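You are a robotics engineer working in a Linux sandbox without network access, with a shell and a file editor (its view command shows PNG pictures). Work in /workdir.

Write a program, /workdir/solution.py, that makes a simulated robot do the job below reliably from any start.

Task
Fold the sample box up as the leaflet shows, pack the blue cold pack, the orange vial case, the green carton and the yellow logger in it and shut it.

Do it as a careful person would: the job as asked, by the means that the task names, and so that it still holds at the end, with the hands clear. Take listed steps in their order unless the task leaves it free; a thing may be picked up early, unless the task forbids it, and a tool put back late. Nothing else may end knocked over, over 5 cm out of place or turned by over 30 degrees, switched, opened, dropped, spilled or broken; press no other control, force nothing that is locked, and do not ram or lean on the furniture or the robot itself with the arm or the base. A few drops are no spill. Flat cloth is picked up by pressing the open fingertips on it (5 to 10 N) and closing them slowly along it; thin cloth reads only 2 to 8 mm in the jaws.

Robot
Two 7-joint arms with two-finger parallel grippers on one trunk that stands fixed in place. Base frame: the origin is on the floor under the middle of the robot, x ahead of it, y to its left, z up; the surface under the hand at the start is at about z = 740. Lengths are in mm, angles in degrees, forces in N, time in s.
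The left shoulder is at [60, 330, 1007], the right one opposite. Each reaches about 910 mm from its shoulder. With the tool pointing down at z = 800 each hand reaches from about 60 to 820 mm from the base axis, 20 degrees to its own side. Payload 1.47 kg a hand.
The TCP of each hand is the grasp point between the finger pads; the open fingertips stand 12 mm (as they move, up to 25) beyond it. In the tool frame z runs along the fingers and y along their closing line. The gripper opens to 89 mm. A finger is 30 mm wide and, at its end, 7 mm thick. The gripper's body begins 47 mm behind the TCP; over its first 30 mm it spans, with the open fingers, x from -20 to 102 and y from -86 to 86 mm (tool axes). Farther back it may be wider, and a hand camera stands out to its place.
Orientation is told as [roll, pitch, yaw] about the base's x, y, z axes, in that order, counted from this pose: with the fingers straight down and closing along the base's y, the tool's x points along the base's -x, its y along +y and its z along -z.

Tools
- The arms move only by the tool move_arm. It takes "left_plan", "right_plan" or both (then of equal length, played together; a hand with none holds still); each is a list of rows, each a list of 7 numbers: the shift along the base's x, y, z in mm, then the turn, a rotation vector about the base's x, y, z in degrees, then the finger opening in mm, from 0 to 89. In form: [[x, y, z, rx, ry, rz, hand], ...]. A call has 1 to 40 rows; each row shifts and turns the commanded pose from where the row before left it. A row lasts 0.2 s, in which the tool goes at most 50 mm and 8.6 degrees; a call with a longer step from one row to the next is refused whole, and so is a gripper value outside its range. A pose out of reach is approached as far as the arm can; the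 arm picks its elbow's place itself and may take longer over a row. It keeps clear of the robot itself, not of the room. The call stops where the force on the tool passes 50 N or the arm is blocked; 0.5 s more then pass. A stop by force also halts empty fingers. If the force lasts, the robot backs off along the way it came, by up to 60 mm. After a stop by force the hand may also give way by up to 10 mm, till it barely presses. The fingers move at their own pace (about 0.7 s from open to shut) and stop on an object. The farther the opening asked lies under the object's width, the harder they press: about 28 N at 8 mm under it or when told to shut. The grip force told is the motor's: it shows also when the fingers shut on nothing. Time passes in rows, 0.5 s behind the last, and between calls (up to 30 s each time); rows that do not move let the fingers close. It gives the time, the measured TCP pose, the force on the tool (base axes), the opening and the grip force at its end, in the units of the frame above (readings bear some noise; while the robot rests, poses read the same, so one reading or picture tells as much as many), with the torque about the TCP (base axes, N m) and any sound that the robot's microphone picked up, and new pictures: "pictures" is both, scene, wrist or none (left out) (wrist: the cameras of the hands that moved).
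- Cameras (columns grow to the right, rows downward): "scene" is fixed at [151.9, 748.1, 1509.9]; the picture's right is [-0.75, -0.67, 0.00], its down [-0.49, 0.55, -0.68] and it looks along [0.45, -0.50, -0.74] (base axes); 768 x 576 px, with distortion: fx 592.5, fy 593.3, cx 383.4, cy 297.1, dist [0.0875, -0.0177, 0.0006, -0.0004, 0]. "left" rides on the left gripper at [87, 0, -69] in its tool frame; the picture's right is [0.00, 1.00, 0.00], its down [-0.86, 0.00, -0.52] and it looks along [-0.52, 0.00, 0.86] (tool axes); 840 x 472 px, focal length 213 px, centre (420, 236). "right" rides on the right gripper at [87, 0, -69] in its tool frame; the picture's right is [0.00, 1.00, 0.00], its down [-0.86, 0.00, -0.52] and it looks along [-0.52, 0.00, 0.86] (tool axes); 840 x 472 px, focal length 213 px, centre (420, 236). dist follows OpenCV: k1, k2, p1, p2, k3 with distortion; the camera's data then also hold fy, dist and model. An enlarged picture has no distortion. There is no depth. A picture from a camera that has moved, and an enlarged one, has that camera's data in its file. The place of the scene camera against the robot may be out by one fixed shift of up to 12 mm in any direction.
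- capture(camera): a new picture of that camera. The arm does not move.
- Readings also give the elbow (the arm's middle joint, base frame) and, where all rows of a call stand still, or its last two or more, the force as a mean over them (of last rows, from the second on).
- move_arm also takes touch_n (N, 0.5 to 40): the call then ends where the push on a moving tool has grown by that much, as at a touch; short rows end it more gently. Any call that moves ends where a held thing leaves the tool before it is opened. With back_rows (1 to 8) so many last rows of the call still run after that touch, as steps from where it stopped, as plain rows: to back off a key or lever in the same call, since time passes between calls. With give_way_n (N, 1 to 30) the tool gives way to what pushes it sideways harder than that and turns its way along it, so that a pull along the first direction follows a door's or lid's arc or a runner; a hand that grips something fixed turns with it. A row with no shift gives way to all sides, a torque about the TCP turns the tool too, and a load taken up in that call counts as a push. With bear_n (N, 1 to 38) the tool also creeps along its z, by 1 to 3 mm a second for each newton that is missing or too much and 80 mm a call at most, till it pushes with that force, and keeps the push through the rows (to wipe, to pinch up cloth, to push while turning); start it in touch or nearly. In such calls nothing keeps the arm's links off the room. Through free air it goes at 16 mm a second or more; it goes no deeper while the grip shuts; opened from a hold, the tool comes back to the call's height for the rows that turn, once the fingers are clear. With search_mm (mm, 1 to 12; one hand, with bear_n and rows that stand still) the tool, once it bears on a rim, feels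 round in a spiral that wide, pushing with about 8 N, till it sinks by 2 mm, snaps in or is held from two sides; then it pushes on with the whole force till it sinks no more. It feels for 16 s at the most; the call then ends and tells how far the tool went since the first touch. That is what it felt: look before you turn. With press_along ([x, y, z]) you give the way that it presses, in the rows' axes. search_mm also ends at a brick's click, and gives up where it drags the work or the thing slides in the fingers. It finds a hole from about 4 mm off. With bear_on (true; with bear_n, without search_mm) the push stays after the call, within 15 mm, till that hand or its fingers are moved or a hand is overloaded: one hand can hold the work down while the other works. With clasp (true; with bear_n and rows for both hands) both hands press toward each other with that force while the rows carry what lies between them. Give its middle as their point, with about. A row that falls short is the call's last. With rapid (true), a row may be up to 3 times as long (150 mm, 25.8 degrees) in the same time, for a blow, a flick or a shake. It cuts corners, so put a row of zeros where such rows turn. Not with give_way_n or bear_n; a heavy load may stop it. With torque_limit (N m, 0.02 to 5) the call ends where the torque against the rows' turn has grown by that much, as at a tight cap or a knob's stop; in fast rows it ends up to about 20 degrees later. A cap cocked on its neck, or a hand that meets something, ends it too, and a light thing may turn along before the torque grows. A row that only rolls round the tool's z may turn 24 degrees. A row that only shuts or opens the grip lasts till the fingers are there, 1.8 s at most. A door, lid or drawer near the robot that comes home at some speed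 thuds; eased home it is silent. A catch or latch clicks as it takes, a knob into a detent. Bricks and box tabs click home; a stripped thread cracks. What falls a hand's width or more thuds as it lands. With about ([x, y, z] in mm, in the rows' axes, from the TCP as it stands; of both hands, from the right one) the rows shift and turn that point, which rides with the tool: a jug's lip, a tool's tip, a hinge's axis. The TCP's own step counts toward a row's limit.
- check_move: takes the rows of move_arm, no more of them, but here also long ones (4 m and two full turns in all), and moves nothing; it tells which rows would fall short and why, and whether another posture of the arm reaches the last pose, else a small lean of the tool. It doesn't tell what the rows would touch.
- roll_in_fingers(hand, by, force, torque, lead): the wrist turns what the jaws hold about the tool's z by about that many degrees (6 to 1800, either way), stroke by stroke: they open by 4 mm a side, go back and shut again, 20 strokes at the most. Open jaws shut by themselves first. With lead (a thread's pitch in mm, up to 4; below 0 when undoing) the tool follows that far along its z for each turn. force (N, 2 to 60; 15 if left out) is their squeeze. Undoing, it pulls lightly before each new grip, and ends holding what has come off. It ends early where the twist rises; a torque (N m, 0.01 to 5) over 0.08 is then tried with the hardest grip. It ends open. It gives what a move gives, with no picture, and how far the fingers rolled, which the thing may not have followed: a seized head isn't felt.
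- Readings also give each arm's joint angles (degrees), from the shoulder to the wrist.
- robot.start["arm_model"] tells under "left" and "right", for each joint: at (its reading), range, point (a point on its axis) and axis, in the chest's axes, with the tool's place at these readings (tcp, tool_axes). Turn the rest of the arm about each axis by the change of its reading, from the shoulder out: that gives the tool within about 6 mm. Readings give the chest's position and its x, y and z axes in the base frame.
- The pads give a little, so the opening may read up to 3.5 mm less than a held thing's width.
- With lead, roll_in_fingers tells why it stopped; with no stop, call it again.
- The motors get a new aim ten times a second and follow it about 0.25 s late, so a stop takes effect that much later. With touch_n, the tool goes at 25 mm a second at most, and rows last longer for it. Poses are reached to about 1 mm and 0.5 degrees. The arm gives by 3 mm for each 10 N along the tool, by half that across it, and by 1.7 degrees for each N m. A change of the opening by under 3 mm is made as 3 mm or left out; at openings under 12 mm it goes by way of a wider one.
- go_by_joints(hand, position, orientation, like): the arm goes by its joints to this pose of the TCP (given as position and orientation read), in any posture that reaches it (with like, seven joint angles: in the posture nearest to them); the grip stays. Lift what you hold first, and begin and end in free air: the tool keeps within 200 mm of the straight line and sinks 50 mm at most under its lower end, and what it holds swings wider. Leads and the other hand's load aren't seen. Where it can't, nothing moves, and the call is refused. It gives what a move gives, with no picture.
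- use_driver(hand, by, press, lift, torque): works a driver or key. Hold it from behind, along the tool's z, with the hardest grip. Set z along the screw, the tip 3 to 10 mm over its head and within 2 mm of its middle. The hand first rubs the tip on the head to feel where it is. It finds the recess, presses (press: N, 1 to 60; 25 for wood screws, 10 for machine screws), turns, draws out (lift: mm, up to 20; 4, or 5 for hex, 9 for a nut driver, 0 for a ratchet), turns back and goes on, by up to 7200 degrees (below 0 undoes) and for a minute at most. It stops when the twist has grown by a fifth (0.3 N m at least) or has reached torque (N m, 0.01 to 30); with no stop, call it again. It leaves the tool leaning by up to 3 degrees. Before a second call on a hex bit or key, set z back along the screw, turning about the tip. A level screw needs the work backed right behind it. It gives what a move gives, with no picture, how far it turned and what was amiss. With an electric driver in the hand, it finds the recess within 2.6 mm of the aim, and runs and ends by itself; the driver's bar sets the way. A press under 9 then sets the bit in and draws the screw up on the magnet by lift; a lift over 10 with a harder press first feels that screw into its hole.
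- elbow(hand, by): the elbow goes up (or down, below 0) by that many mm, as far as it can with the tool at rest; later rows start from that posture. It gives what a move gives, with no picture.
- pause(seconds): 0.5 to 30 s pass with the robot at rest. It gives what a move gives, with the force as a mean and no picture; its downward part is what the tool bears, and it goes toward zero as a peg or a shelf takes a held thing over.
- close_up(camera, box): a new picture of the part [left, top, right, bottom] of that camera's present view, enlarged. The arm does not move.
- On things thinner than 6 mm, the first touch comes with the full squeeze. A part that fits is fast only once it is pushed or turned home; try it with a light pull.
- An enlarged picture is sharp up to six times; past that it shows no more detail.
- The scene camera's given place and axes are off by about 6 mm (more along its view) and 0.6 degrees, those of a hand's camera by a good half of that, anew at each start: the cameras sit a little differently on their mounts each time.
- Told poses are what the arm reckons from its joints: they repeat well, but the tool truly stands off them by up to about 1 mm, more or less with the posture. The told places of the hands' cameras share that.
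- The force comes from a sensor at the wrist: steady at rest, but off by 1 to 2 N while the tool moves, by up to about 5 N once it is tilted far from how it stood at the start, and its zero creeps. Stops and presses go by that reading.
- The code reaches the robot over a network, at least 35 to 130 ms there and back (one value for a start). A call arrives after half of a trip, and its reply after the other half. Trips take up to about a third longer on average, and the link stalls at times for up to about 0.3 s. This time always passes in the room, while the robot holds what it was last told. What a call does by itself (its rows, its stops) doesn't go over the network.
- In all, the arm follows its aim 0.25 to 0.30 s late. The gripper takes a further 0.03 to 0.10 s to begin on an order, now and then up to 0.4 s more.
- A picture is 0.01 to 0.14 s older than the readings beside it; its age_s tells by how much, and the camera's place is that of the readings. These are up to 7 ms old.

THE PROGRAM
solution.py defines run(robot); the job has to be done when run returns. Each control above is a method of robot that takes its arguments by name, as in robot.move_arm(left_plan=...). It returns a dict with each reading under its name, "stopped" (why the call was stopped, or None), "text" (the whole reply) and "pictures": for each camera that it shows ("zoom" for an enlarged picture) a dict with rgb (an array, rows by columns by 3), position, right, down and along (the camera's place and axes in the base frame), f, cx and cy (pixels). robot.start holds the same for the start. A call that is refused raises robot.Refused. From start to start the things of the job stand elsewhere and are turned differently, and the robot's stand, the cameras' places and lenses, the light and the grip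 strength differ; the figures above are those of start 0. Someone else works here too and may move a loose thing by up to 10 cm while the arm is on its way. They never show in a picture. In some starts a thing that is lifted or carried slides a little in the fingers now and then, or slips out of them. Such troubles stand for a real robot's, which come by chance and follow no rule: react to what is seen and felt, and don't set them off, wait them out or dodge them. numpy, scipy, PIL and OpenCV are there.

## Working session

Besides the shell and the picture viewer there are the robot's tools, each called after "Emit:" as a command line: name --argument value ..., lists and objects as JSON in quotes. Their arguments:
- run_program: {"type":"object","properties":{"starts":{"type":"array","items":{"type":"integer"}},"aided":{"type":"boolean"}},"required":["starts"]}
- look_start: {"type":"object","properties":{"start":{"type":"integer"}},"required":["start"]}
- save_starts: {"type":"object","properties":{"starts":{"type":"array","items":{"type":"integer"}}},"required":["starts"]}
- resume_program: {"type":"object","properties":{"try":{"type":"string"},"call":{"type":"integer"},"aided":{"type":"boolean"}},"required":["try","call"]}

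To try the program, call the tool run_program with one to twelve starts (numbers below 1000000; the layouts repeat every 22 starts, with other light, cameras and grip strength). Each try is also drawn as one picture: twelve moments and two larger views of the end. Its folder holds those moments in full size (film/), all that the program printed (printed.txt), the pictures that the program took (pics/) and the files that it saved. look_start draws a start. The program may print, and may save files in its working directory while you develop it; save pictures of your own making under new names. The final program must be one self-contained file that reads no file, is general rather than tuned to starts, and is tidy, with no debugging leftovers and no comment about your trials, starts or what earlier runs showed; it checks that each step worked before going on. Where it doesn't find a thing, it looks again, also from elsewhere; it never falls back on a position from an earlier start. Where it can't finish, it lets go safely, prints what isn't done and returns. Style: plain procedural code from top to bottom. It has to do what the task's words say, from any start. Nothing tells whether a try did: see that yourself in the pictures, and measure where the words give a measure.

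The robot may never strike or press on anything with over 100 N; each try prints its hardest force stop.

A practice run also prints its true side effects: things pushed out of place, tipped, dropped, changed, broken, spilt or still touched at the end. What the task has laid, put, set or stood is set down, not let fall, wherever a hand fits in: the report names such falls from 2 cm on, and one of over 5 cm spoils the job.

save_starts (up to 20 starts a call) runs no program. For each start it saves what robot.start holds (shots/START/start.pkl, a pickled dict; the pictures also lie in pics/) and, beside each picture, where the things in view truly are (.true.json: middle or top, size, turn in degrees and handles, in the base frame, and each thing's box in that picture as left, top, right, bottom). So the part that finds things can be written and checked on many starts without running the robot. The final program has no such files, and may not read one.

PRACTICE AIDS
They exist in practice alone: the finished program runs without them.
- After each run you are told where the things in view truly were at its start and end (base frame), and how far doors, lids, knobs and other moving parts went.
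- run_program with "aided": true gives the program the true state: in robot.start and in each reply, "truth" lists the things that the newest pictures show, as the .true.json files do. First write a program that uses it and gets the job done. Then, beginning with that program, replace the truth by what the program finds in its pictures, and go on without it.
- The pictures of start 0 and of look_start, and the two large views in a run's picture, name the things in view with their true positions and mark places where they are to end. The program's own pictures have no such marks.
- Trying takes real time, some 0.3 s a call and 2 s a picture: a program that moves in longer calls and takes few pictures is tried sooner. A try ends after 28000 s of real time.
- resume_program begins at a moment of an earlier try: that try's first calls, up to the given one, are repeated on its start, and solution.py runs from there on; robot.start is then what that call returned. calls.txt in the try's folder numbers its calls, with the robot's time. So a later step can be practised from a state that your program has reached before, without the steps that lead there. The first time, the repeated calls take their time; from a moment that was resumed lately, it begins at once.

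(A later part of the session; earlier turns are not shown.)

```bash
cd /workdir && cat dev/p1_core.py dev/p2_vision.py
```

```text
"""Fold the sample box, pack its four things and shut it.

Box frame: u across the blank, v toward the lid, z up from the table; origin in the middle of the base.
A pose is (x, y, z, yaw, lean_x, lean_y, opening); the lean tells where the wrist stands off the vertical.
"""
import re
from itertools import product
from types import SimpleNamespace

import cv2
import numpy as np
from scipy.optimize import least_squares
from scipy.spatial.transform import Rotation

DOWN = np.diag([-1.0, 1.0, -1.0])
SIDE = {"left": 1, "right": -1}
SHOULDER = {"left": np.array([60.0, 330.0]), "right": np.array([60.0, -330.0])}

CAMERA_OUT = {"left": 270, "right": -270}  # yaw that turns a hand's camera away from the other hand
PARKING = {"left": (450.0, 500.0), "right": (480.0, -150.0)}
REACH = 708.0  # mm from shoulder to wrist that the arm is asked for at most
TABLE = 740.0

state = SimpleNamespace(robot=None, now={}, aim={}, carried=None, mount={hand: np.zeros(6) for hand in SIDE},
                        top=None, free=None, box=None, folds={}, loose=set())


class Failed(Exception):
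    """A step could not be done."""


# ---------------------------------------------------------------- geometry

def turn(x, y, z):
    return Rotation.from_rotvec([x, y, z], degrees=True).as_matrix()


def unit(angle):
    return np.array([np.cos(np.radians(angle)), np.sin(np.radians(angle))])


def heading(vector):
    return np.degrees(np.arctan2(vector[1], vector[0]))


def wrap(angle, period=360):
    return (angle + period / 2) % period - period / 2


def axes(pose):
    return turn(-pose[5], pose[4], 0) @ turn(0, 0, pose[3]) @ DOWN


def tip_length(opening):
    return np.interp(opening, [0, 20, 45, 60, 70, 89], [25, 25, 23, 20.5, 18, 12])


def tip_pose(point, yaw, opening, lean=(0, 0), finger=None):
    """Pose with the fingertips' middle at point, or the pad edge of the finger lying toward `finger`."""
    pose = np.array([0, 0, 0, yaw, *lean, opening], float)
    tool = axes(pose)
    across = 0 if finger is None else np.sign(tool[:2, 1] @ finger) * opening / 2
    pose[:3] = point - tool @ [0, across, tip_length(opening)]
    return pose


def box_axes():
    return turn(0, 0, state.box[2])


def box_point(u, v, z):
    return np.array([*state.box[:2], TABLE]) + box_axes() @ [u, v, z]


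def in_box(points):
    """(u, v) of points given in the base frame."""
    return (points[..., :2] - state.box[:2]) @ box_axes()[:2, :2]


def box_pose(point, yaw, opening, lean=(0, 0), finger=None):
    """tip_pose with everything given in the box frame."""
    flat = box_axes()[:2, :2]
    return tip_pose(box_point(*point), yaw + state.box[2], opening, flat @ lean,
                    None if finger is None else flat @ finger)


def shifted(pose, x=0.0, y=0.0, z=0.0):
    return pose + [x, y, z, 0, 0, 0, 0]


def opened(pose, opening):
    return np.array([*pose[:6], opening])


def at_least(pose, height):
    return shifted(pose, z=max(0.0, TABLE + height - pose[2]))


def carried_along(pose, was, now):
    """The pose that stands to the box at `now` as this one did at `was`."""
    spin = turn(0, 0, now[2] - was[2])[:2, :2]
    return np.array([*(spin @ (pose[:2] - was[:2]) + now[:2]), pose[2], pose[3] + now[2] - was[2], *(spin @ pose[4:6]), pose[6]])


def stretch(hand, pose):
    """How far the wrist stands from the shoulder."""
    return np.linalg.norm(pose[:3] - 272 * axes(pose)[:, 2] - [*SHOULDER[hand], 1007])


def within_reach(hand, pose):
    """The pose, leant about its fingertips toward the shoulder if the arm is too short for it."""
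    tip = pose[:3] + tip_length(pose[6]) * axes(pose)[:, 2]
    toward = unit(heading(SHOULDER[hand] - pose[:2]))
    for extra in range(30):
        leant = tip_pose(tip, pose[3], pose[6], pose[4:6] + extra * toward)
        if stretch(hand, leant) < REACH + 8:
            break
    return leant


# ---------------------------------------------------------------- moving

def note(reply):
    state.now.update(reply)
    return reply


def measured(hand):
    """The hand's pose as read; its yaw is counted on as the wrist is wound."""
    position = np.array(state.now[hand + "_position"])
    tool = Rotation.from_euler("xyz", state.now[hand + "_orientation"], degrees=True).as_matrix()
    lean = np.degrees(np.arccos(min(1, tool[2, 2]))) * unit(heading(tool[:2, 2]))
    yaw = heading((turn(lean[1], -lean[0], 0) @ tool)[:2, 0])
    wound = SIDE[hand] * (state.now[hand + "_joint angles"][6] + 180) + heading(position[:2] - SHOULDER[hand])
    opening = state.aim[hand][6] if hand in state.aim else round(state.now[hand + "_grip_width"])
    return np.array([*position, wound + wrap(yaw - wound), *lean, opening])


def force(hand):
    return np.array(state.now[hand + "_ft_force"])


def move(hand, *poses, step=45.0, loaded=False, still=0, **options):
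    """Go through the poses; returns why the arm stopped early, if it did.

    With loaded, the way starts at the last aim, so that a push is kept up. The robot also halts
    when card that was only pressed or pushed leaves the fingers; from there the way is taken up again.
    """
    last = state.aim[hand] if loaded else measured(hand)
    poses = [within_reach(hand, pose) for pose in poses]
    rows, ahead = [], []
    for index, pose in enumerate(poses):
        change = pose - last
        swing = abs(change[3]) + np.hypot(*change[4:6])
        count = int(max(1, np.ceil(np.linalg.norm(change[:3]) / step), np.ceil(swing / 8)))
        for goal in np.linspace(last, pose, count + 1)[1:]:
            spin = Rotation.from_matrix(axes(goal) @ axes(last).T).as_rotvec(degrees=True)
            rows.append([*map(float, goal[:3] - last[:3]), *map(float, spin), float(pose[6])])
            ahead.append(poses[index:])
            last = goal
    rows += [[0.0] * 6 + [float(last[6])]] * still
    state.aim[hand] = last
    for first in range(0, len(rows), 40):
        reply = note(state.robot.move_arm(**{hand + "_plan": rows[first:first + 40]}, **options))
        why = reply["stopped"] or ("out of reach" if "out of reach" in reply["text"] else None)
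        if why:
            state.aim[hand] = measured(hand)
            row = re.search(r"row (\d+)", why)
            if row and "held thing" in why and state.carried is None:
                rest = ahead[first + int(row[1]) - 1:]
                return move(hand, *(rest[0] if rest else [last]), step=step, still=still, **options)
            return why
    return None


def touch(hand, way, newtons=2.0, step=1.5):
    """Creep along way until the tool meets something; tells whether it did."""
    return move(hand, shifted(measured(hand), *way), step=step, touch_n=newtons) is not None


def grip(hand, opening, loaded=False):
    move(hand, opened(state.aim[hand] if loaded else measured(hand), opening), loaded=loaded)


def glide(hand, *poses, **options):
    """A move through free air."""
    if move(hand, *poses, **options):
        raise Failed("the %s arm was stopped on its way" % hand)


def rise(hand, height):
    glide(hand, at_least(measured(hand), height))


def travel(hand, pose, height=110.0):
    """Go up, over and down to the pose."""
    start = measured(hand)
    height = max(height, min(start[2], pose[2]) - TABLE)
    way = [opened(at_least(start, height), start[6])] if start[2] < TABLE + height - 1 else []
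    way += [at_least(pose, height)] if pose[2] < TABLE + height - 1 else []
    glide(hand, *way, pose)


def park(hand):
    pose = measured(hand)
    travel(hand, tip_pose(np.array([*PARKING[hand], TABLE + 200]), pose[3], pose[6]), height=130)


def unfold_arm(hand, pose):
    """Bring the arm to a pose in free air, elbow up and in line with the hand."""
    bearing = heading(pose[:2] - SHOULDER[hand])
    like = [-SIDE[hand] * bearing, 20, 0, 100, 0, 60, SIDE[hand] * (pose[3] - bearing) - 180]
    orientation = Rotation.from_matrix(axes(pose) @ DOWN).as_euler("xyz", degrees=True)
    note(state.robot.go_by_joints(hand=hand, position=pose[:3].tolist(), orientation=orientation.tolist(),
                                  like=[float(angle) for angle in like]))
    state.aim[hand] = measured(hand)


def wait(seconds):
    note(state.robot.pause(seconds=seconds))


# ---------------------------------------------------------------- the blank and the things

def blank_panels():
    """name: (parent, a point of the crease, the way out from the crease, outline), all in the flat blank."""
    def strip(v0, half0, v1, half1):
        return [(-half0, v0), (half0, v0), (half1, v1), (-half1, v1)]

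    panels = {"base": (None, (0, 0), (0, 1), strip(-81.5, 101.5, 81.5, 101.5)),
              "front wall": ("base", (0, -81.5), (0, -1), strip(-81.5, 103, -134.5, 103)),
              "wall top": ("front wall", (0, -134.5), (0, -1), strip(-134.5, 103, -141.5, 103)),
              "inner wall": ("wall top", (0, -141.5), (0, -1), strip(-141.5, 98.5, -192.5, 95.5)),
              "back wall": ("base", (0, 81.5), (0, 1), strip(81.5, 101.5, 134.5, 101.5)),
              "lid": ("back wall", (0, 134.5), (0, 1), strip(134.5, 97, 288, 97)),
              "flap": ("lid", (0, 288), (0, 1), strip(288, 92, 330, 80))}
    side = np.array([(101.5, -76.5), (154, -76.5), (154, 76.5), (101.5, 76.5)])
    ear = np.array([(104.5, 76.5), (152, 76.5), (152, 116.5), (142, 137.5), (104.5, 137.5)])
    wing = np.array([(97, 139), (118, 152), (132, 169), (141, 191), (141, 262.5), (97, 279.5)])
    for sign, name in FLANK.items():
        panels[name + " side"] = ("base", (101.5 * sign, 0), (sign, 0), side * [sign, 1])
        panels[name + " wing"] = ("lid", (97 * sign, 0), (sign, 0), wing * [sign, 1])
        for end, which in END.items():
            panels["%s %s ear" % (name, which)] = (name + " side", (0, 78 * end), (0, end), ear * [sign, end])
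    return {name: SimpleNamespace(parent=parent, crease=np.array([*crease, 0.0]), axis=np.cross([*out, 0], [0, 0, 1]),
                                  outline=np.c_[outline, np.zeros(len(outline))])
            for name, (parent, crease, out, outline) in panels.items()}


def thing(name, size, place, squeeze, *colours):
    """Each colour tells from log(red / green) and log(blue / green) which pixels may show the thing; a second one is for glare."""
    return SimpleNamespace(name=name, size=np.array(size, float), place=np.array(place, float), squeeze=squeeze,
                           colours=colours, at=None, packed=False, gripped=0.0, misses=0)


FLANK, END = {-1: "near", 1: "far"}, {-1: "front", 1: "back"}
PANELS = blank_panels()
THINGS = [thing("blue cold pack", (85, 50, 20), (-41, 30), 7, lambda red, blue: (blue - red > 0.33) & (blue > 0.08)),
          thing("orange vial case", (80, 40, 22), (43, -28), 7, lambda red, blue: red > 0.22 + 0.3 * abs(blue)),
          thing("green carton", (75, 35, 22), (-42, -31), 4, lambda red, blue: (red < -0.36) & (blue < -0.2),
                lambda red, blue: (red < -0.265) & (blue < -0.14)),
          thing("yellow logger", (62, 34, 18), (45, 35), 7, lambda red, blue: (red > 0) & (blue < np.minimum(-0.44, -0.16 - 2 * red)))]


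def panel_frames(box, folds):
    """Each panel's (rotation, shift) from the flat blank into the base frame."""
    frames = {None: (turn(0, 0, box[2]), np.array([*box[:2], TABLE + 1.5]))}
    for name, part in PANELS.items():
        rotation, shift = frames[part.parent]
        if folds.get(name):
            fold = turn(*(part.axis * folds[name]))
            rotation, shift = rotation @ fold, shift + rotation @ (part.crease - fold @ part.crease)
        frames[name] = rotation, shift
    return frames


# ---------------------------------------------------------------- pictures

MAP_CORNER, MAP_SIZE = np.array([100.0, -700.0]), np.array([900, 1500])


def take_view(hand):
    """A new picture of the hand's camera as colour ratios, balanced on the grey gripper and then on the green table."""
    picture = note(state.robot.capture(camera=hand))["pictures"][hand]
    rgb = cv2.GaussianBlur(picture["rgb"].astype(np.float32), (0, 0), 0.7) + 3
    grey = np.median(rgb[425:465, 300:540], axis=(0, 1))
    rgb *= 130 / grey
    rgb[390:] = 1
    red, blue, lit = np.log(rgb[..., 0] / rgb[..., 1]), np.log(rgb[..., 2] / rgb[..., 1]), rgb.max(axis=2) > 45
    greenish = lit & (abs(red + 0.2) < 0.11) & (abs(blue + 0.12) < 0.14)
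    if greenish.mean() > 0.02:
        red, blue = red - np.median(red[greenish]) - 0.19, blue - np.median(blue[greenish]) - 0.15
    return SimpleNamespace(hand=hand, red=red, blue=blue, lit=lit, tinted=rgb.max(axis=2) > 25, tan=red - 0.5 * blue,
                           table=lit & (abs(red + 0.19) < 0.09) & (abs(blue + 0.15) < 0.1),
                           white=(rgb[..., 1] > 135) & (abs(red) < 0.1) & (abs(blue) < 0.12),
                           eye=np.array(picture["position"], float), f=picture["f"],
                           axes=np.array([picture[key] for key in ("right", "down", "along")], float),
                           centre=np.array([picture["cx"], picture["cy"]]) - 0.5)


def camera(view):
    """Place and axes of the view's camera, put right by what is known of its mount."""
    mount = state.mount[view.hand]
    return view.eye + mount[:3] @ view.axes, turn(*mount[3:]) @ view.axes


def project(view, points):
    eye, frame = camera(view)
    seen = (points - eye) @ frame.T
    return view.centre + view.f * seen[..., :2] / np.maximum(seen[..., 2:], 1e-3)


def on_plane(view, pixels, height=0.0):
    """Where the pixels' rays meet a level plane that high above the table."""
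    eye, frame = camera(view)
    rays = (pixels - view.centre) / view.f @ frame[:2] + frame[2]
    return eye[:2] + rays[..., :2] * (TABLE + height - eye[2]) / np.minimum(rays[..., 2:], -1e-3)


def sample(image, pixels):
    pixels = np.clip(pixels, -9, 9999).astype(np.float32)
    return cv2.remap(image.astype(np.float32), pixels[..., 0], pixels[..., 1], cv2.INTER_LINEAR)


def from_above(view, image, cell):
    """The image laid on the table, as a map with x down its rows."""
    x, y = np.mgrid[:MAP_SIZE[0]:cell, :MAP_SIZE[1]:cell] + MAP_CORNER[:, None, None]
    return sample(image, project(view, np.dstack([x, y, np.full_like(x, TABLE)])))


def card_shadow(view, box, folds, cell):
    """Map of the part of the table that the card hides from the camera."""
    eye = camera(view)[0]
    mask = np.zeros(-(-MAP_SIZE // cell), np.uint8)
    frames = panel_frames(box, folds)
    for name, part in PANELS.items():
        rays = part.outline @ frames[name][0].T + frames[name][1] - eye
        spots = eye[:2] + rays[:, :2] * (TABLE + 1.5 - eye[2]) / np.minimum(rays[:, 2:], -20)
        cv2.fillConvexPoly(mask, np.round((spots - MAP_CORNER)[:, ::-1] * 16 / cell).astype(np.int32), 1, shift=4)
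    return mask


# ---------------------------------------------------------------- finding the box

def rough_fit(view, starts, scanned=()):
    """Move the model, and swing the scanned panels, till it covers the most card and the least table."""
    evidence = from_above(view, (view.lit & (view.tan > 0.24)) - 0.3 * (view.lit & (view.tan < 0.12)) - view.table, 3)

    def score(box, folds):
        return cv2.mean(evidence * card_shadow(view, box, folds, 3))[0]

    def climb(box, folds):
        best = score(box, folds)
        for step in (32, 16, 8, 4, 2):
            while True:
                near = [box + step * sign * way for way in np.diag([1, 1, 0.25]) for sign in (1, -1)]
                scores = [score(other, folds) for other in near]
                if max(scores) <= best + 1e-5:
                    break
                best, box = max(scores), near[int(np.argmax(scores))]
        return best, box

    folds = dict(state.folds)
    for _ in range(2 if scanned else 1):
        starts = [max((climb(np.array(start, float), folds) for start in starts), key=lambda found: found[0])[1]]
        for name in scanned:
            was = state.folds[name]
            angles = np.arange(was + 40, -110 if name.endswith(" ear") else was - 41, -4)
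            folds[name] = max(angles, key=lambda angle: score(starts[0], {**folds, name: angle}) - 4e-6 * min(40, abs(angle - was)))
    return starts[0], folds


def outline_matches(view, box, folds, reach):
    """For points on the model's silhouette, the card's edge within `reach` pixels across it.

    Returns {panel: (points in the flat blank, edge pixels, edge normals)}.
    """
    frames, mask = panel_frames(box, folds), card_shadow(view, box, folds, 1)
    offsets = np.arange(-reach - 3, reach + 3.1, 0.5)
    matches = {}
    for name, part in PANELS.items():
        def pixels(points):
            return project(view, points @ frames[name][0].T + frames[name][1])

        sides = [np.linspace(a, b, 2 + int(np.linalg.norm(b - a) / 4))
                 for a, b in zip(part.outline, np.roll(part.outline, 1, axis=0))]
        points = np.vstack([side[1:-1] for side in sides])
        along = pixels(np.vstack([side[2:] for side in sides])) - pixels(points)
        normals = along[:, ::-1] * [1, -1] / np.maximum(np.linalg.norm(along, axis=1), 1e-9)[:, None]
        for_out = np.sum(normals * (pixels(points) - pixels(0.9 * points + 0.1 * part.outline.mean(axis=0))), axis=1)
        normals *= np.sign(for_out)[:, None]
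        points[:, 2] = 1.5 * np.sign(np.sum(normals * (pixels(points + [0, 0, 1]) - pixels(points)), axis=1))
        line = pixels(points)[:, None] + offsets[:, None] * normals[:, None]
        outside = on_plane(view, pixels(points) + 3 * normals, 1.5) - MAP_CORNER
        tan, lit = sample(view.tan, line), sample(view.lit, line)
        drop = np.maximum(tan[:, 4:-8] - tan[:, 8:-4], 0) * (tan[:, :-12] > 0.24) * (tan[:, 12:] < 0.14) * (lit[:, 12:] > 0.9)
        weight = drop ** 4 * (abs(np.arange(drop.shape[1]) - np.argmax(drop, axis=1)[:, None]) <= 3)
        found = (drop.max(axis=1) > 0.1) & (sample(mask, outside[:, None, ::-1])[:, 0] < 0.5)
        if found.any():
            across = weight[found] @ offsets[6:-6] / weight[found].sum(axis=1)
            matches[name] = points[found], pixels(points[found]) + across[:, None] * normals[found], normals[found]
    return matches


def fine_fit(views, box, folds, calibrated=()):
    """Fit place, folds and the mounts of the calibrated hands' cameras to the card's edges.

    Returns the place, the folds and the edges' misses in pixels.
    """
    names = sorted(state.loose)
    prior = np.array([*box, *[folds[name] for name in names], *np.zeros(6 * len(calibrated))])
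    slack = np.array([8, 8, 3] + [5] * len(names) + [3, 3, 3, 0.4, 0.4, 0.4] * len(calibrated))

    def unpack(values):
        state.mount.update(zip(calibrated, values[3 + len(names):].reshape(-1, 6)))
        return values[:3], {**folds, **dict(zip(names, values[3:]))}

    def misses(values):
        frames = panel_frames(*unpack(values))
        gaps = [np.sum((project(view, points @ frames[name][0].T + frames[name][1]) - edge) * normals, axis=1)
                for view, found in zip(views, matches) for name, (points, edge, normals) in found.items()]
        return np.concatenate([*gaps, (values - prior) / slack])

    values = prior
    for reach in (10, 6, 3):
        matches = [outline_matches(view, *unpack(values), reach) for view in views]
        values = least_squares(misses, values, loss="cauchy", f_scale=reach / 4, x_scale=slack, max_nfev=15).x
    gaps = misses(values)[:-len(prior)]
    return *unpack(values), gaps


def misfit(view, box, folds):
    """Areas (mm2) of table seen where the model has card, and of card seen beside the model.

    The things and the brown drawings on the white leaflet are left out.
    """
    def grown(mask, by):
        return cv2.dilate(mask.astype(np.uint8), np.ones((by, by))) > 0

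    things = np.any([colour(view.red, view.blue) for item in THINGS for colour in item.colours], axis=0)
    elsewhere = ~grown(cv2.medianBlur(things.astype(np.uint8), 5), 19)
    leaflet = np.zeros(things.shape, np.uint8)
    for outline in cv2.findContours(cv2.medianBlur(view.white.astype(np.uint8), 5), cv2.RETR_EXTERNAL, cv2.CHAIN_APPROX_SIMPLE)[0]:
        cv2.fillConvexPoly(leaflet, cv2.convexHull(outline), 1)
    shadow = card_shadow(view, box, folds, 3) > 0
    bare, card = (from_above(view, ~grown(~(mask & elsewhere), 5), 3)
                  for mask in (view.table, view.lit & (view.tan > 0.26) & ~grown(leaflet, 15)))
    return 9 * bare[~grown(~shadow, 7)].sum(), 9 * card[grown(shadow, 19) & ~grown(shadow, 7)].sum()


def box_agrees(view, box, folds, gaps):
    return np.sum(abs(gaps) < 1.5) > max(40, 0.6 * len(gaps)) and max(misfit(view, box, folds)) < 500


def see_box(hand, scanned=()):
    """Bring the model up to date with one picture; tells whether the two agree."""
    view = take_view(hand)
    nearby = [state.box + [*(60 * unit(way)), spin] for way in range(0, 360, 90) for spin in (-15, 15)]
    for starts, swung in (([state.box], scanned), ([state.box], sorted(state.loose)), (nearby, scanned)):
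        guess = rough_fit(view, starts, swung)
        box, folds, gaps = fine_fit([view], *guess)
        if box_agrees(view, box, folds, gaps):
            state.box = box
            state.folds.update({name: folds[name] for name in swung})
            return True
    return False


def look_at_box(hand, *scanned):
    """Find the box and the scanned folds anew: from where the hand is, then from higher up."""
    for _ in range(3):
        if see_box(hand, scanned):
            return
        glide(hand, shifted(measured(hand), z=50))
    raise Failed("the box does not look as it should by now")


def approach(hand, pose, *scanned, height=110.0):
    """Look at the box from above the pose, then go down to where the pose is by that look."""
    was = state.box
    travel(hand, at_least(pose, height), height)
    look_at_box(hand, *scanned)
    travel(hand, carried_along(pose, was, state.box), height)


# ---------------------------------------------------------------- finding the things

def frame_of(at):
    """The axes of a thing lying at (x, y, heading, height of its middle, pitch, roll)."""
    return Rotation.from_euler("ZYX", at[[2, 4, 5]], degrees=True).as_matrix()


def middle_of(at):
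    return np.array([at[0], at[1], TABLE + at[3]])


def corners(item, at, inset=0.0):
    cube = np.mgrid[-0.5:1, -0.5:1, -0.5:1].reshape(3, -1).T * (item.size - 2 * inset)
    return cube @ frame_of(at).T + middle_of(at)


def floor_at(spot):
    """The tray's floor stands above the table by the thickness of the card."""
    return 3.0 * np.all(abs(in_box(spot)) < [100, 80])


def lying_flat(item, spot, angle):
    return np.array([*spot[:2], angle, floor_at(spot) + item.size[2] / 2, 0, 0])


def is_flat(item):
    return item.at is not None and not item.at[4:].any()


def patches(view, item, colour):
    """(place on the table, hull) of each patch of that colour that might be the thing, the biggest first."""
    mask = (colour(view.red, view.blue) & view.tinted).astype(np.uint8)
    mask = cv2.morphologyEx(cv2.medianBlur(mask, 3), cv2.MORPH_CLOSE, np.ones((5, 5)))
    for outline in sorted(cv2.findContours(mask, cv2.RETR_EXTERNAL, cv2.CHAIN_APPROX_SIMPLE)[0], key=cv2.contourArea, reverse=True):
        hull = cv2.convexHull(outline)[:, 0]
        spots = on_plane(view, hull, item.size[2] / 2).astype(np.float32)
        middle = (spots.min(axis=0) + spots.max(axis=0)) / 2
        if 0.25 < cv2.contourArea(spots) / np.prod(item.size[:2]) < 7 and cv2.pointPolygonTest(state.top, middle.tolist(), True) > -20:
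            yield middle, hull


def fit_block(item, seen, starts, free):
    """Fit the thing's rounded block to (view, hull) pairs by the first `free` numbers of its place; returns (miss, place)."""
    ways = unit(np.arange(0, 360, 15))
    scales = [(middle_of(starts[0]) - view.eye) @ view.axes[2] / view.f for view, _ in seen]

    def misses(values):
        block = corners(item, np.r_[values[1:], starts[0][free:]], 3)
        gaps = [scale * (np.max(project(view, block) @ ways, axis=0) - np.max(hull @ ways, axis=0))
                for scale, (view, hull) in zip(scales, seen)]
        sunk = max(0.0, TABLE + 1 - block[:, 2].min())
        return np.r_[np.concatenate(gaps) + values[0], values[0] - 2, [sunk] * 4 * (free > 3)]

    best = min((least_squares(misses, [2, *start[:free]], loss="soft_l1", max_nfev=20) for start in starts), key=lambda fit: fit.cost)
    return np.sqrt(np.mean(best.fun ** 2)) + 0.3 * abs(best.x[0] - 2), np.r_[best.x[1:], starts[0][free:]]


def best_fit(fits, most):
    return min((fit for fit in fits if fit[0] < most), key=lambda fit: fit[0], default=(None, None))[1]


def sight(view, item):
    """Where the thing lies, if the view shows it lying flat."""
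    return best_fit([fit_block(item, [(view, hull)], [lying_flat(item, spot, angle) for angle in (0, 60, 120)], 3)
                     for colour in item.colours for spot, hull in patches(view, item, colour)], 2.8)


def views_from(hand, stands):
    """One view from each (x, y, height, yaw), taken only when it is asked for."""
    for x, y, height, yaw in stands:
        travel(hand, tip_pose(np.array([x, y, TABLE + height]), yaw, 89))
        yield take_view(hand)


BLANK_STANDS = [(550, 200, 180, 90), (560, 200, 140, 180), (540, 220, 180, 270)]
THING_STANDS = [(560, -20, 200, -90), (620, -150, 240, -180), (560, -150, 240, -270)]
SPARE_STANDS = [(680, -250, 170, -130), (460, -300, 170, -230), (560, 40, 200, -180), (520, -80, 260, -30)]


def study(item, spot):
    """Make out from three views how the thing at the spot lies, tilted or not; None if it is not there."""
    views = list(views_from("right", [(*(spot + 30 * unit(way) - [32, 0]), 120, -180) for way in (60, 180, 300)]))
    flat = [lying_flat(item, spot, angle) for angle in (0, 60, 120)]
    tilts = [(0, 0), (45, 0), (-45, 0), (0, 45), (0, -45), (0, 90), (85, 0)]
    fits = []
    for colour in item.colours:
        hulls = [next((hull for middle, hull in patches(view, item, colour) if np.linalg.norm(middle - spot) < 70), None) for view in views]
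        seen = [(view, hull) for view, hull in zip(views, hulls) if hull is not None]
        if len(seen) > 1:
            miss, at = fit_block(item, seen, [start + [0, 0, 0, 15, *tilt] for start in flat for tilt in tilts], 6)
            fits += [fit_block(item, seen, flat, 3), (miss + 0.6, at)]
    return best_fit(fits, 4.0)


def find_thing(item):
    """Search the table and the tray for a patch of the thing's colour that proves to be the thing."""
    for view in views_from("right", THING_STANDS + SPARE_STANDS):
        for spot, _ in [patch for colour in item.colours for patch in patches(view, item, colour)][:2]:
            item.at = study(item, spot)
            if item.at is not None:
                return
    raise Failed("the %s was not found" % item.name)


def map_table(views):
    """Keep the outline of the table top and a map of where it is bare."""
    seen = np.max([from_above(view, view.table, 4) for view in views], axis=0) > 0.5
    state.free = cv2.morphologyEx(seen.astype(np.uint8), cv2.MORPH_OPEN, np.ones((5, 5)))
    outlines = cv2.findContours(state.free, cv2.RETR_EXTERNAL, cv2.CHAIN_APPROX_SIMPLE)[0]
    if not outlines:
        raise Failed("the table was not seen")
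    state.top = cv2.convexHull((max(outlines, key=cv2.contourArea)[:, 0, ::-1] * 4 + MAP_CORNER).astype(np.float32))[:, 0]


def survey():
    """See the blank from all sides, which also tells how the cameras sit on their mounts, and find the things."""
    for hand in SIDE:
        unfold_arm(hand, tip_pose(np.array([*PARKING[hand], TABLE + 240]), CAMERA_OUT[hand], 89))
    state.folds = dict.fromkeys(PANELS, 0.0)
    for shift in ([0, 0, 0, 0], [-40, 70, 40, 20], [30, -50, 20, -20]):
        views = list(views_from("left", np.add(BLANK_STANDS, shift)))
        park("left")
        views += views_from("right", np.add(THING_STANDS, shift))
        park("right")
        for view in views[:3]:
            guess = rough_fit(view, [(570, 170, yaw) for yaw in range(-45, 300, 45)])
            box, folds, gaps = fine_fit(views, *guess, calibrated=list(SIDE))
            if all(box_agrees(each, box, folds, gaps) for each in views):
                state.box = np.array([*box[:2], wrap(box[2] - 90) + 90])
                map_table(views)
                for item in THINGS:
                    item.at = next((at for at in (sight(each, item) for each in views[:2:-1]) if at is not None), None)
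                    if item.at is None:
                        find_thing(item)
                return
            state.mount = {hand: np.zeros(6) for hand in SIDE}
    raise Failed("the flat box was not found")
```

```bash
cd /workdir && cat dev/p3_things.py
```

```text
# ---------------------------------------------------------------- handling the things

LOW, HIGH = 34.0, 72.0  # heights at which a thing is carried over the other things, and over the tray's walls


def tray_stands():
    return state.folds["front wall"] > 80


def clearance(item, pose):
    """The least gap between the fingers in that pose and the other things or the tray's walls."""
    walls = [((0, -78), (206, 10)), ((0, 81), (206, 10)), ((105, 0), (10, 160)), ((-105, 0), (10, 160))] * tray_stands()
    blocks = [(np.array([*box_point(*middle, 0)[:2], state.box[2], 27.5, 0, 0]), np.array([*size, 55])) for middle, size in walls]
    blocks += [(other.at, other.size) for other in THINGS if other is not item]
    rises = np.arange(0, 64, 3)
    profile = [(0, 0), *zip(np.interp(rises, [0, 11, 45, 52, 63], [7, 13, 14, 22, 45]), rises)]
    points = np.array([(x, side * (pose[6] / 2 + out), tip_length(pose[6]) - up)
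                       for x in range(-16, 17, 8) for side in (1, -1) for out, up in profile]) @ axes(pose).T + pose[:3]
    return min(np.max(abs((points - middle_of(at)) @ frame_of(at)) - size / 2, axis=1).min() for at, size in blocks)


def plain_grasp(item):
    """The pose that has a flat thing's sides between the pads. A far one is reached by leaning along it, and turns as they close."""
    bearing = heading(item.at[:2] - SHOULDER["right"])
    skew = wrap(item.at[2] - bearing, 180)
    for lean in range(0, 48, 3):
        along = bearing + skew - np.clip(skew, -0.5 * lean, 0.5 * lean) * (abs(skew) > 40)
        tip = [*(item.at[:2] + 0.15 * lean * unit(along)), TABLE + floor_at(item.at) + 4 + 16 * np.sin(np.radians(lean))]
        pose = tip_pose(np.array(tip), along - 180, item.size[1], -lean * unit(along))
        if stretch("right", pose) < REACH:
            return opened(pose, item.size[1] + 13 + 0.7 * abs(along - bearing - skew))
    raise Failed("the %s lies out of reach" % item.name)


def other_grasps(item):
    """Upright grasps across any of the thing's axes, for one that lies tilted or hemmed in; the most promising first."""
    frame, bearing = frame_of(item.at), heading(item.at[:2] - SHOULDER["right"])
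    found = []
    for axis, shift, depth, spare in product((1, 0, 2), (0, 0.28, -0.28), (7, 1), (13, 6)):
        across, lengthways = heading(frame[:, axis]), int(axis == 0)
        span = np.ptp(corners(item, item.at)[:, :2] @ unit(across))
        if abs(frame[2, axis]) < 0.72 and span < 87:
            tip = middle_of(item.at) + shift * item.size[lengthways] * frame[:, lengthways] - [0, 0, depth]
            tip[2] = max(tip[2], TABLE + floor_at(item.at) + 4)
            pose = opened(tip_pose(tip, bearing + wrap(across + 90 - bearing, 180) - 180, item.size[axis]), min(89, span + spare))
            merit = min(clearance(item, pose), 4) + 0.2 * (pose[6] - span + depth) - 4 * abs(shift) - 8 * abs(frame[2, axis]) - (axis != 1)
            found.append((merit, pose, item.size[axis], is_flat(item) and axis == 1 and not shift))
    return [grasp[1:] for grasp in sorted(found, key=lambda grasp: -grasp[0])]


def choose_grasp(item):
    """The pose, the width between the pads, and whether the thing can be packed as it is then held."""
    if is_flat(item):
        pose = plain_grasp(item)
        if pose[4:6].any() or item.misses % 4 < 2 and clearance(item, pose) > 2:
            return pose, item.size[1], not pose[4:6].any()
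    grasps = other_grasps(item)
    return grasps[item.misses % len(grasps)]


def locate(item):
    """Look at the thing from just above, following it if it lies elsewhere by now."""
    for _ in range(4):
        if not is_flat(item):
            break
        was = item.at
        travel("right", opened(shifted(plain_grasp(item), z=78), 89))
        item.at = sight(take_view("right"), item)
        if item.at is not None and np.linalg.norm(item.at[:2] - was[:2]) < 25 and abs(wrap(item.at[2] - was[2], 180)) < 20:
            return
    find_thing(item)


def holds(item):
    """Tells whether the thing is between the fingers; if not, its place is unknown and the hand is taken clear."""
    held = abs(state.now["right_grip_width"] - item.gripped + 1) < 5 and state.now["right_finger_force"] > 1.5
    state.carried = item if held else None
    if not held:
        item.at = None
        grip("right", min(89, max(state.now["right_grip_width"], item.gripped + 6)))
        rise("right", 125)
    return held


def take(item, pose, width):
    """Close the fingers on the thing; tells whether they have it."""
    item.gripped = width
    travel("right", at_least(pose, 110))
    glide("right", shifted(pose, z=36 if is_flat(item) and clearance(item, pose) > 8 else 60))
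    if not move("right", pose, step=5, touch_n=4):
        grip("right", width - item.squeeze)
    item.misses += 1
    if holds(item):
        item.misses = 0
    return item.misses == 0


def carry(item, *goals):
    """Take the held thing up to each goal's height and then across to it; tells whether it is still held."""
    for index, goal in enumerate(goals):
        here = measured("right")
        stopped = move("right", shifted(here, z=max(0, goal[2] - here[2])), opened(goal, here[6]), step=30)
        if not holds(item):
            return False
        if stopped and "held thing" in stopped:
            return carry(item, *goals[index:])
        if stopped:
            raise Failed("the way of the %s is blocked" % item.name)
    return True


def set_down(item, pose):
    """Lower the thing to about the pose, till it is felt to stand, and let it go; tells whether it was held till then."""
    if not carry(item, shifted(pose, z=LOW)):
        return False
    touch("right", (0, 0, -LOW - 8), 4, step=3)
    if not holds(item):
        return False
    state.carried = None
    grip("right", min(89, item.gripped + 7))
    here = measured("right")
    clear = shifted(here, *(-40 * axes(here)[:, 2]))
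    glide("right", clear, at_least(clear, 110))
    return True


def area_map(points):
    """Map of the table within the hull of the points."""
    spots = np.round((points[:, :2] - MAP_CORNER)[:, ::-1] / 4).astype(np.int32)
    return cv2.fillConvexPoly(np.zeros_like(state.free), cv2.convexHull(spots), 1) > 0


def footprint(item, margin):
    return area_map(corners(item, item.at, inset=-margin))


def swept(places, margin, names=tuple(PANELS)):
    """Map of the table that these panels of the flat blank cover on its way through the places, and that far round them."""
    outline = np.vstack([PANELS[name].outline for name in names])
    covered = np.any([area_map(outline @ turn(0, 0, yaw).T + [x, y, 0])
                      for was, now in zip(places, places[1:]) for x, y, yaw in np.linspace(was, now, 16)], axis=0)
    return cv2.distanceTransform((~covered).astype(np.uint8), cv2.DIST_L2, 5) * 4 <= margin


def free_spot(item, taken):
    """The nearest place within easy reach with room for the thing and the fingers."""
    bare = ((state.free > 0) | footprint(item, 16)) & ~taken
    for other in THINGS:
        if other is not item and not other.packed:
            bare &= ~footprint(other, 4)
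    room = cv2.distanceTransform(bare.astype(np.uint8), cv2.DIST_L2, 5) * 4
    cells = np.moveaxis(np.indices(room.shape), 0, -1) * 4 + MAP_CORNER
    room *= abs(np.linalg.norm(cells - SHOULDER["right"], axis=2) - 530) < 150
    if room.max() < 44:
        raise Failed("there is no room to put the %s aside" % item.name)
    spots = cells[room >= min(room.max(), 64)]
    return spots[np.argmin(np.linalg.norm(spots - item.at[:2], axis=1))]


def levelled(item, pose, spot):
    """The pose over the spot that turns a thing, grasped tilted in this pose, as far toward flat as the hand can lean."""
    x, y, z = frame_of(item.at)[:, 2] @ axes(pose)
    bearing = heading(spot - SHOULDER["right"])
    tilt = np.clip(wrap(heading([-z, -x]) + 15, 180) - 15, -42, 25)
    lean = 42 * unit(bearing - 90) if abs(y) > 0.7 else tilt * unit(bearing)
    return np.array([*spot, pose[2], bearing - 180, *lean, pose[6]])


def lay_aside(item, taken):
    """Lay the held thing flat on a free spot of the table."""
    start, spot = measured("right"), free_spot(item, taken)
    block = corners(item, item.at)
    over = shifted(start, *(spot - item.at[:2]))
    goal = over.copy() if is_flat(item) else levelled(item, start, spot)
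    goal[2] = TABLE - ((block - start[:3]) @ axes(start) @ axes(goal).T)[:, 2].min()
    height = HIGH if tray_stands() or not is_flat(item) else LOW
    way = [shifted(over, z=max(5, TABLE + height - block[:, 2].min()))] + [shifted(goal, z=height)] * (not is_flat(item))
    if carry(item, *way) and set_down(item, goal):
        state.free |= footprint(item, 16) & area_map(state.top) & ~taken
        item.at = lying_flat(item, spot, item.at[2]) if is_flat(item) else None


def put_aside(item, taken):
    """Move the thing to a free spot, if it lies in the way or cannot be packed from where it is."""
    def awkward():
        return not is_flat(item) or (taken & footprint(item, 0)).any() or not choose_grasp(item)[2]

    for _ in range(10):
        if awkward():
            locate(item)
        if not awkward():
            return
        if take(item, *choose_grasp(item)[:2]):
            lay_aside(item, taken)
    raise Failed("the %s could not be put aside" % item.name)


def slide_in_fingers(item):
    """How far the thing, held high over the tray, has slid toward the hand's camera, as its near end shows."""
    view, pose = take_view("right"), measured("right")
    masks = [cv2.medianBlur((colour(view.red, view.blue) & view.tinted).astype(np.uint8), 5) for colour in item.colours]
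    ends = [((on_plane(view, outline[:, 0], HIGH) - pose[:2]) @ axes(pose)[:2, 0]).max() for mask in masks
            for outline in cv2.findContours(mask, cv2.RETR_EXTERNAL, cv2.CHAIN_APPROX_SIMPLE)[0] if cv2.contourArea(outline) > 2500]
    return np.clip(min(ends) + 1.5 - item.size[0] / 2, -15, 15) if ends else 0.0


def bring_in(item):
    """Carry the held thing low to the tray and endways over its front wall, then turn it and set it down in its place."""
    def pose(u, v, height, yaw):
        return box_pose((u, v, height + 4), yaw, item.size[1])

    start, lane = measured("right"), 0.6 * item.place[0]
    endways = -90 if start[3] > -180 else -270
    off_wall = shifted(start, *(box_axes() @ [0, min(0, -145 - in_box(start)[1]), LOW]))
    way = [] if floor_at(item.at) else [off_wall, pose(lane, -145, LOW, endways)]
    if not carry(item, *way, pose(lane, 0, HIGH, endways)):
        return False
    see_box("right")
    goal = pose(item.place[0] - slide_in_fingers(item), item.place[1], 3, -180)
    if not (carry(item, pose(lane, 0, LOW + 3, endways)) and set_down(item, goal)):
        return False
    item.at = lying_flat(item, goal, state.box[2])
    return True


def lies_well(item):
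    """Flat in its place, and clear of where the lid's wings and flap come down."""
    inside = np.all(abs(in_box(corners(item, item.at)) - [0, 2]) < [88, 64])
    return is_flat(item) and inside and np.linalg.norm(in_box(item.at) - item.place) < 9


def pack(item):
    """Set the thing down in its place in the tray, anew if it slips or is seen to lie badly."""
    for _ in range(12):
        locate(item)
        if item.packed and lies_well(item):
            return
        item.packed = False
        pose, width, ready = choose_grasp(item)
        if not take(item, pose, width):
            continue
        if ready:
            item.packed = bring_in(item)
        else:
            lay_aside(item, swept([state.box, state.box], 30, ("base", "flap")))
    raise Failed("the %s could not be packed" % item.name)
```

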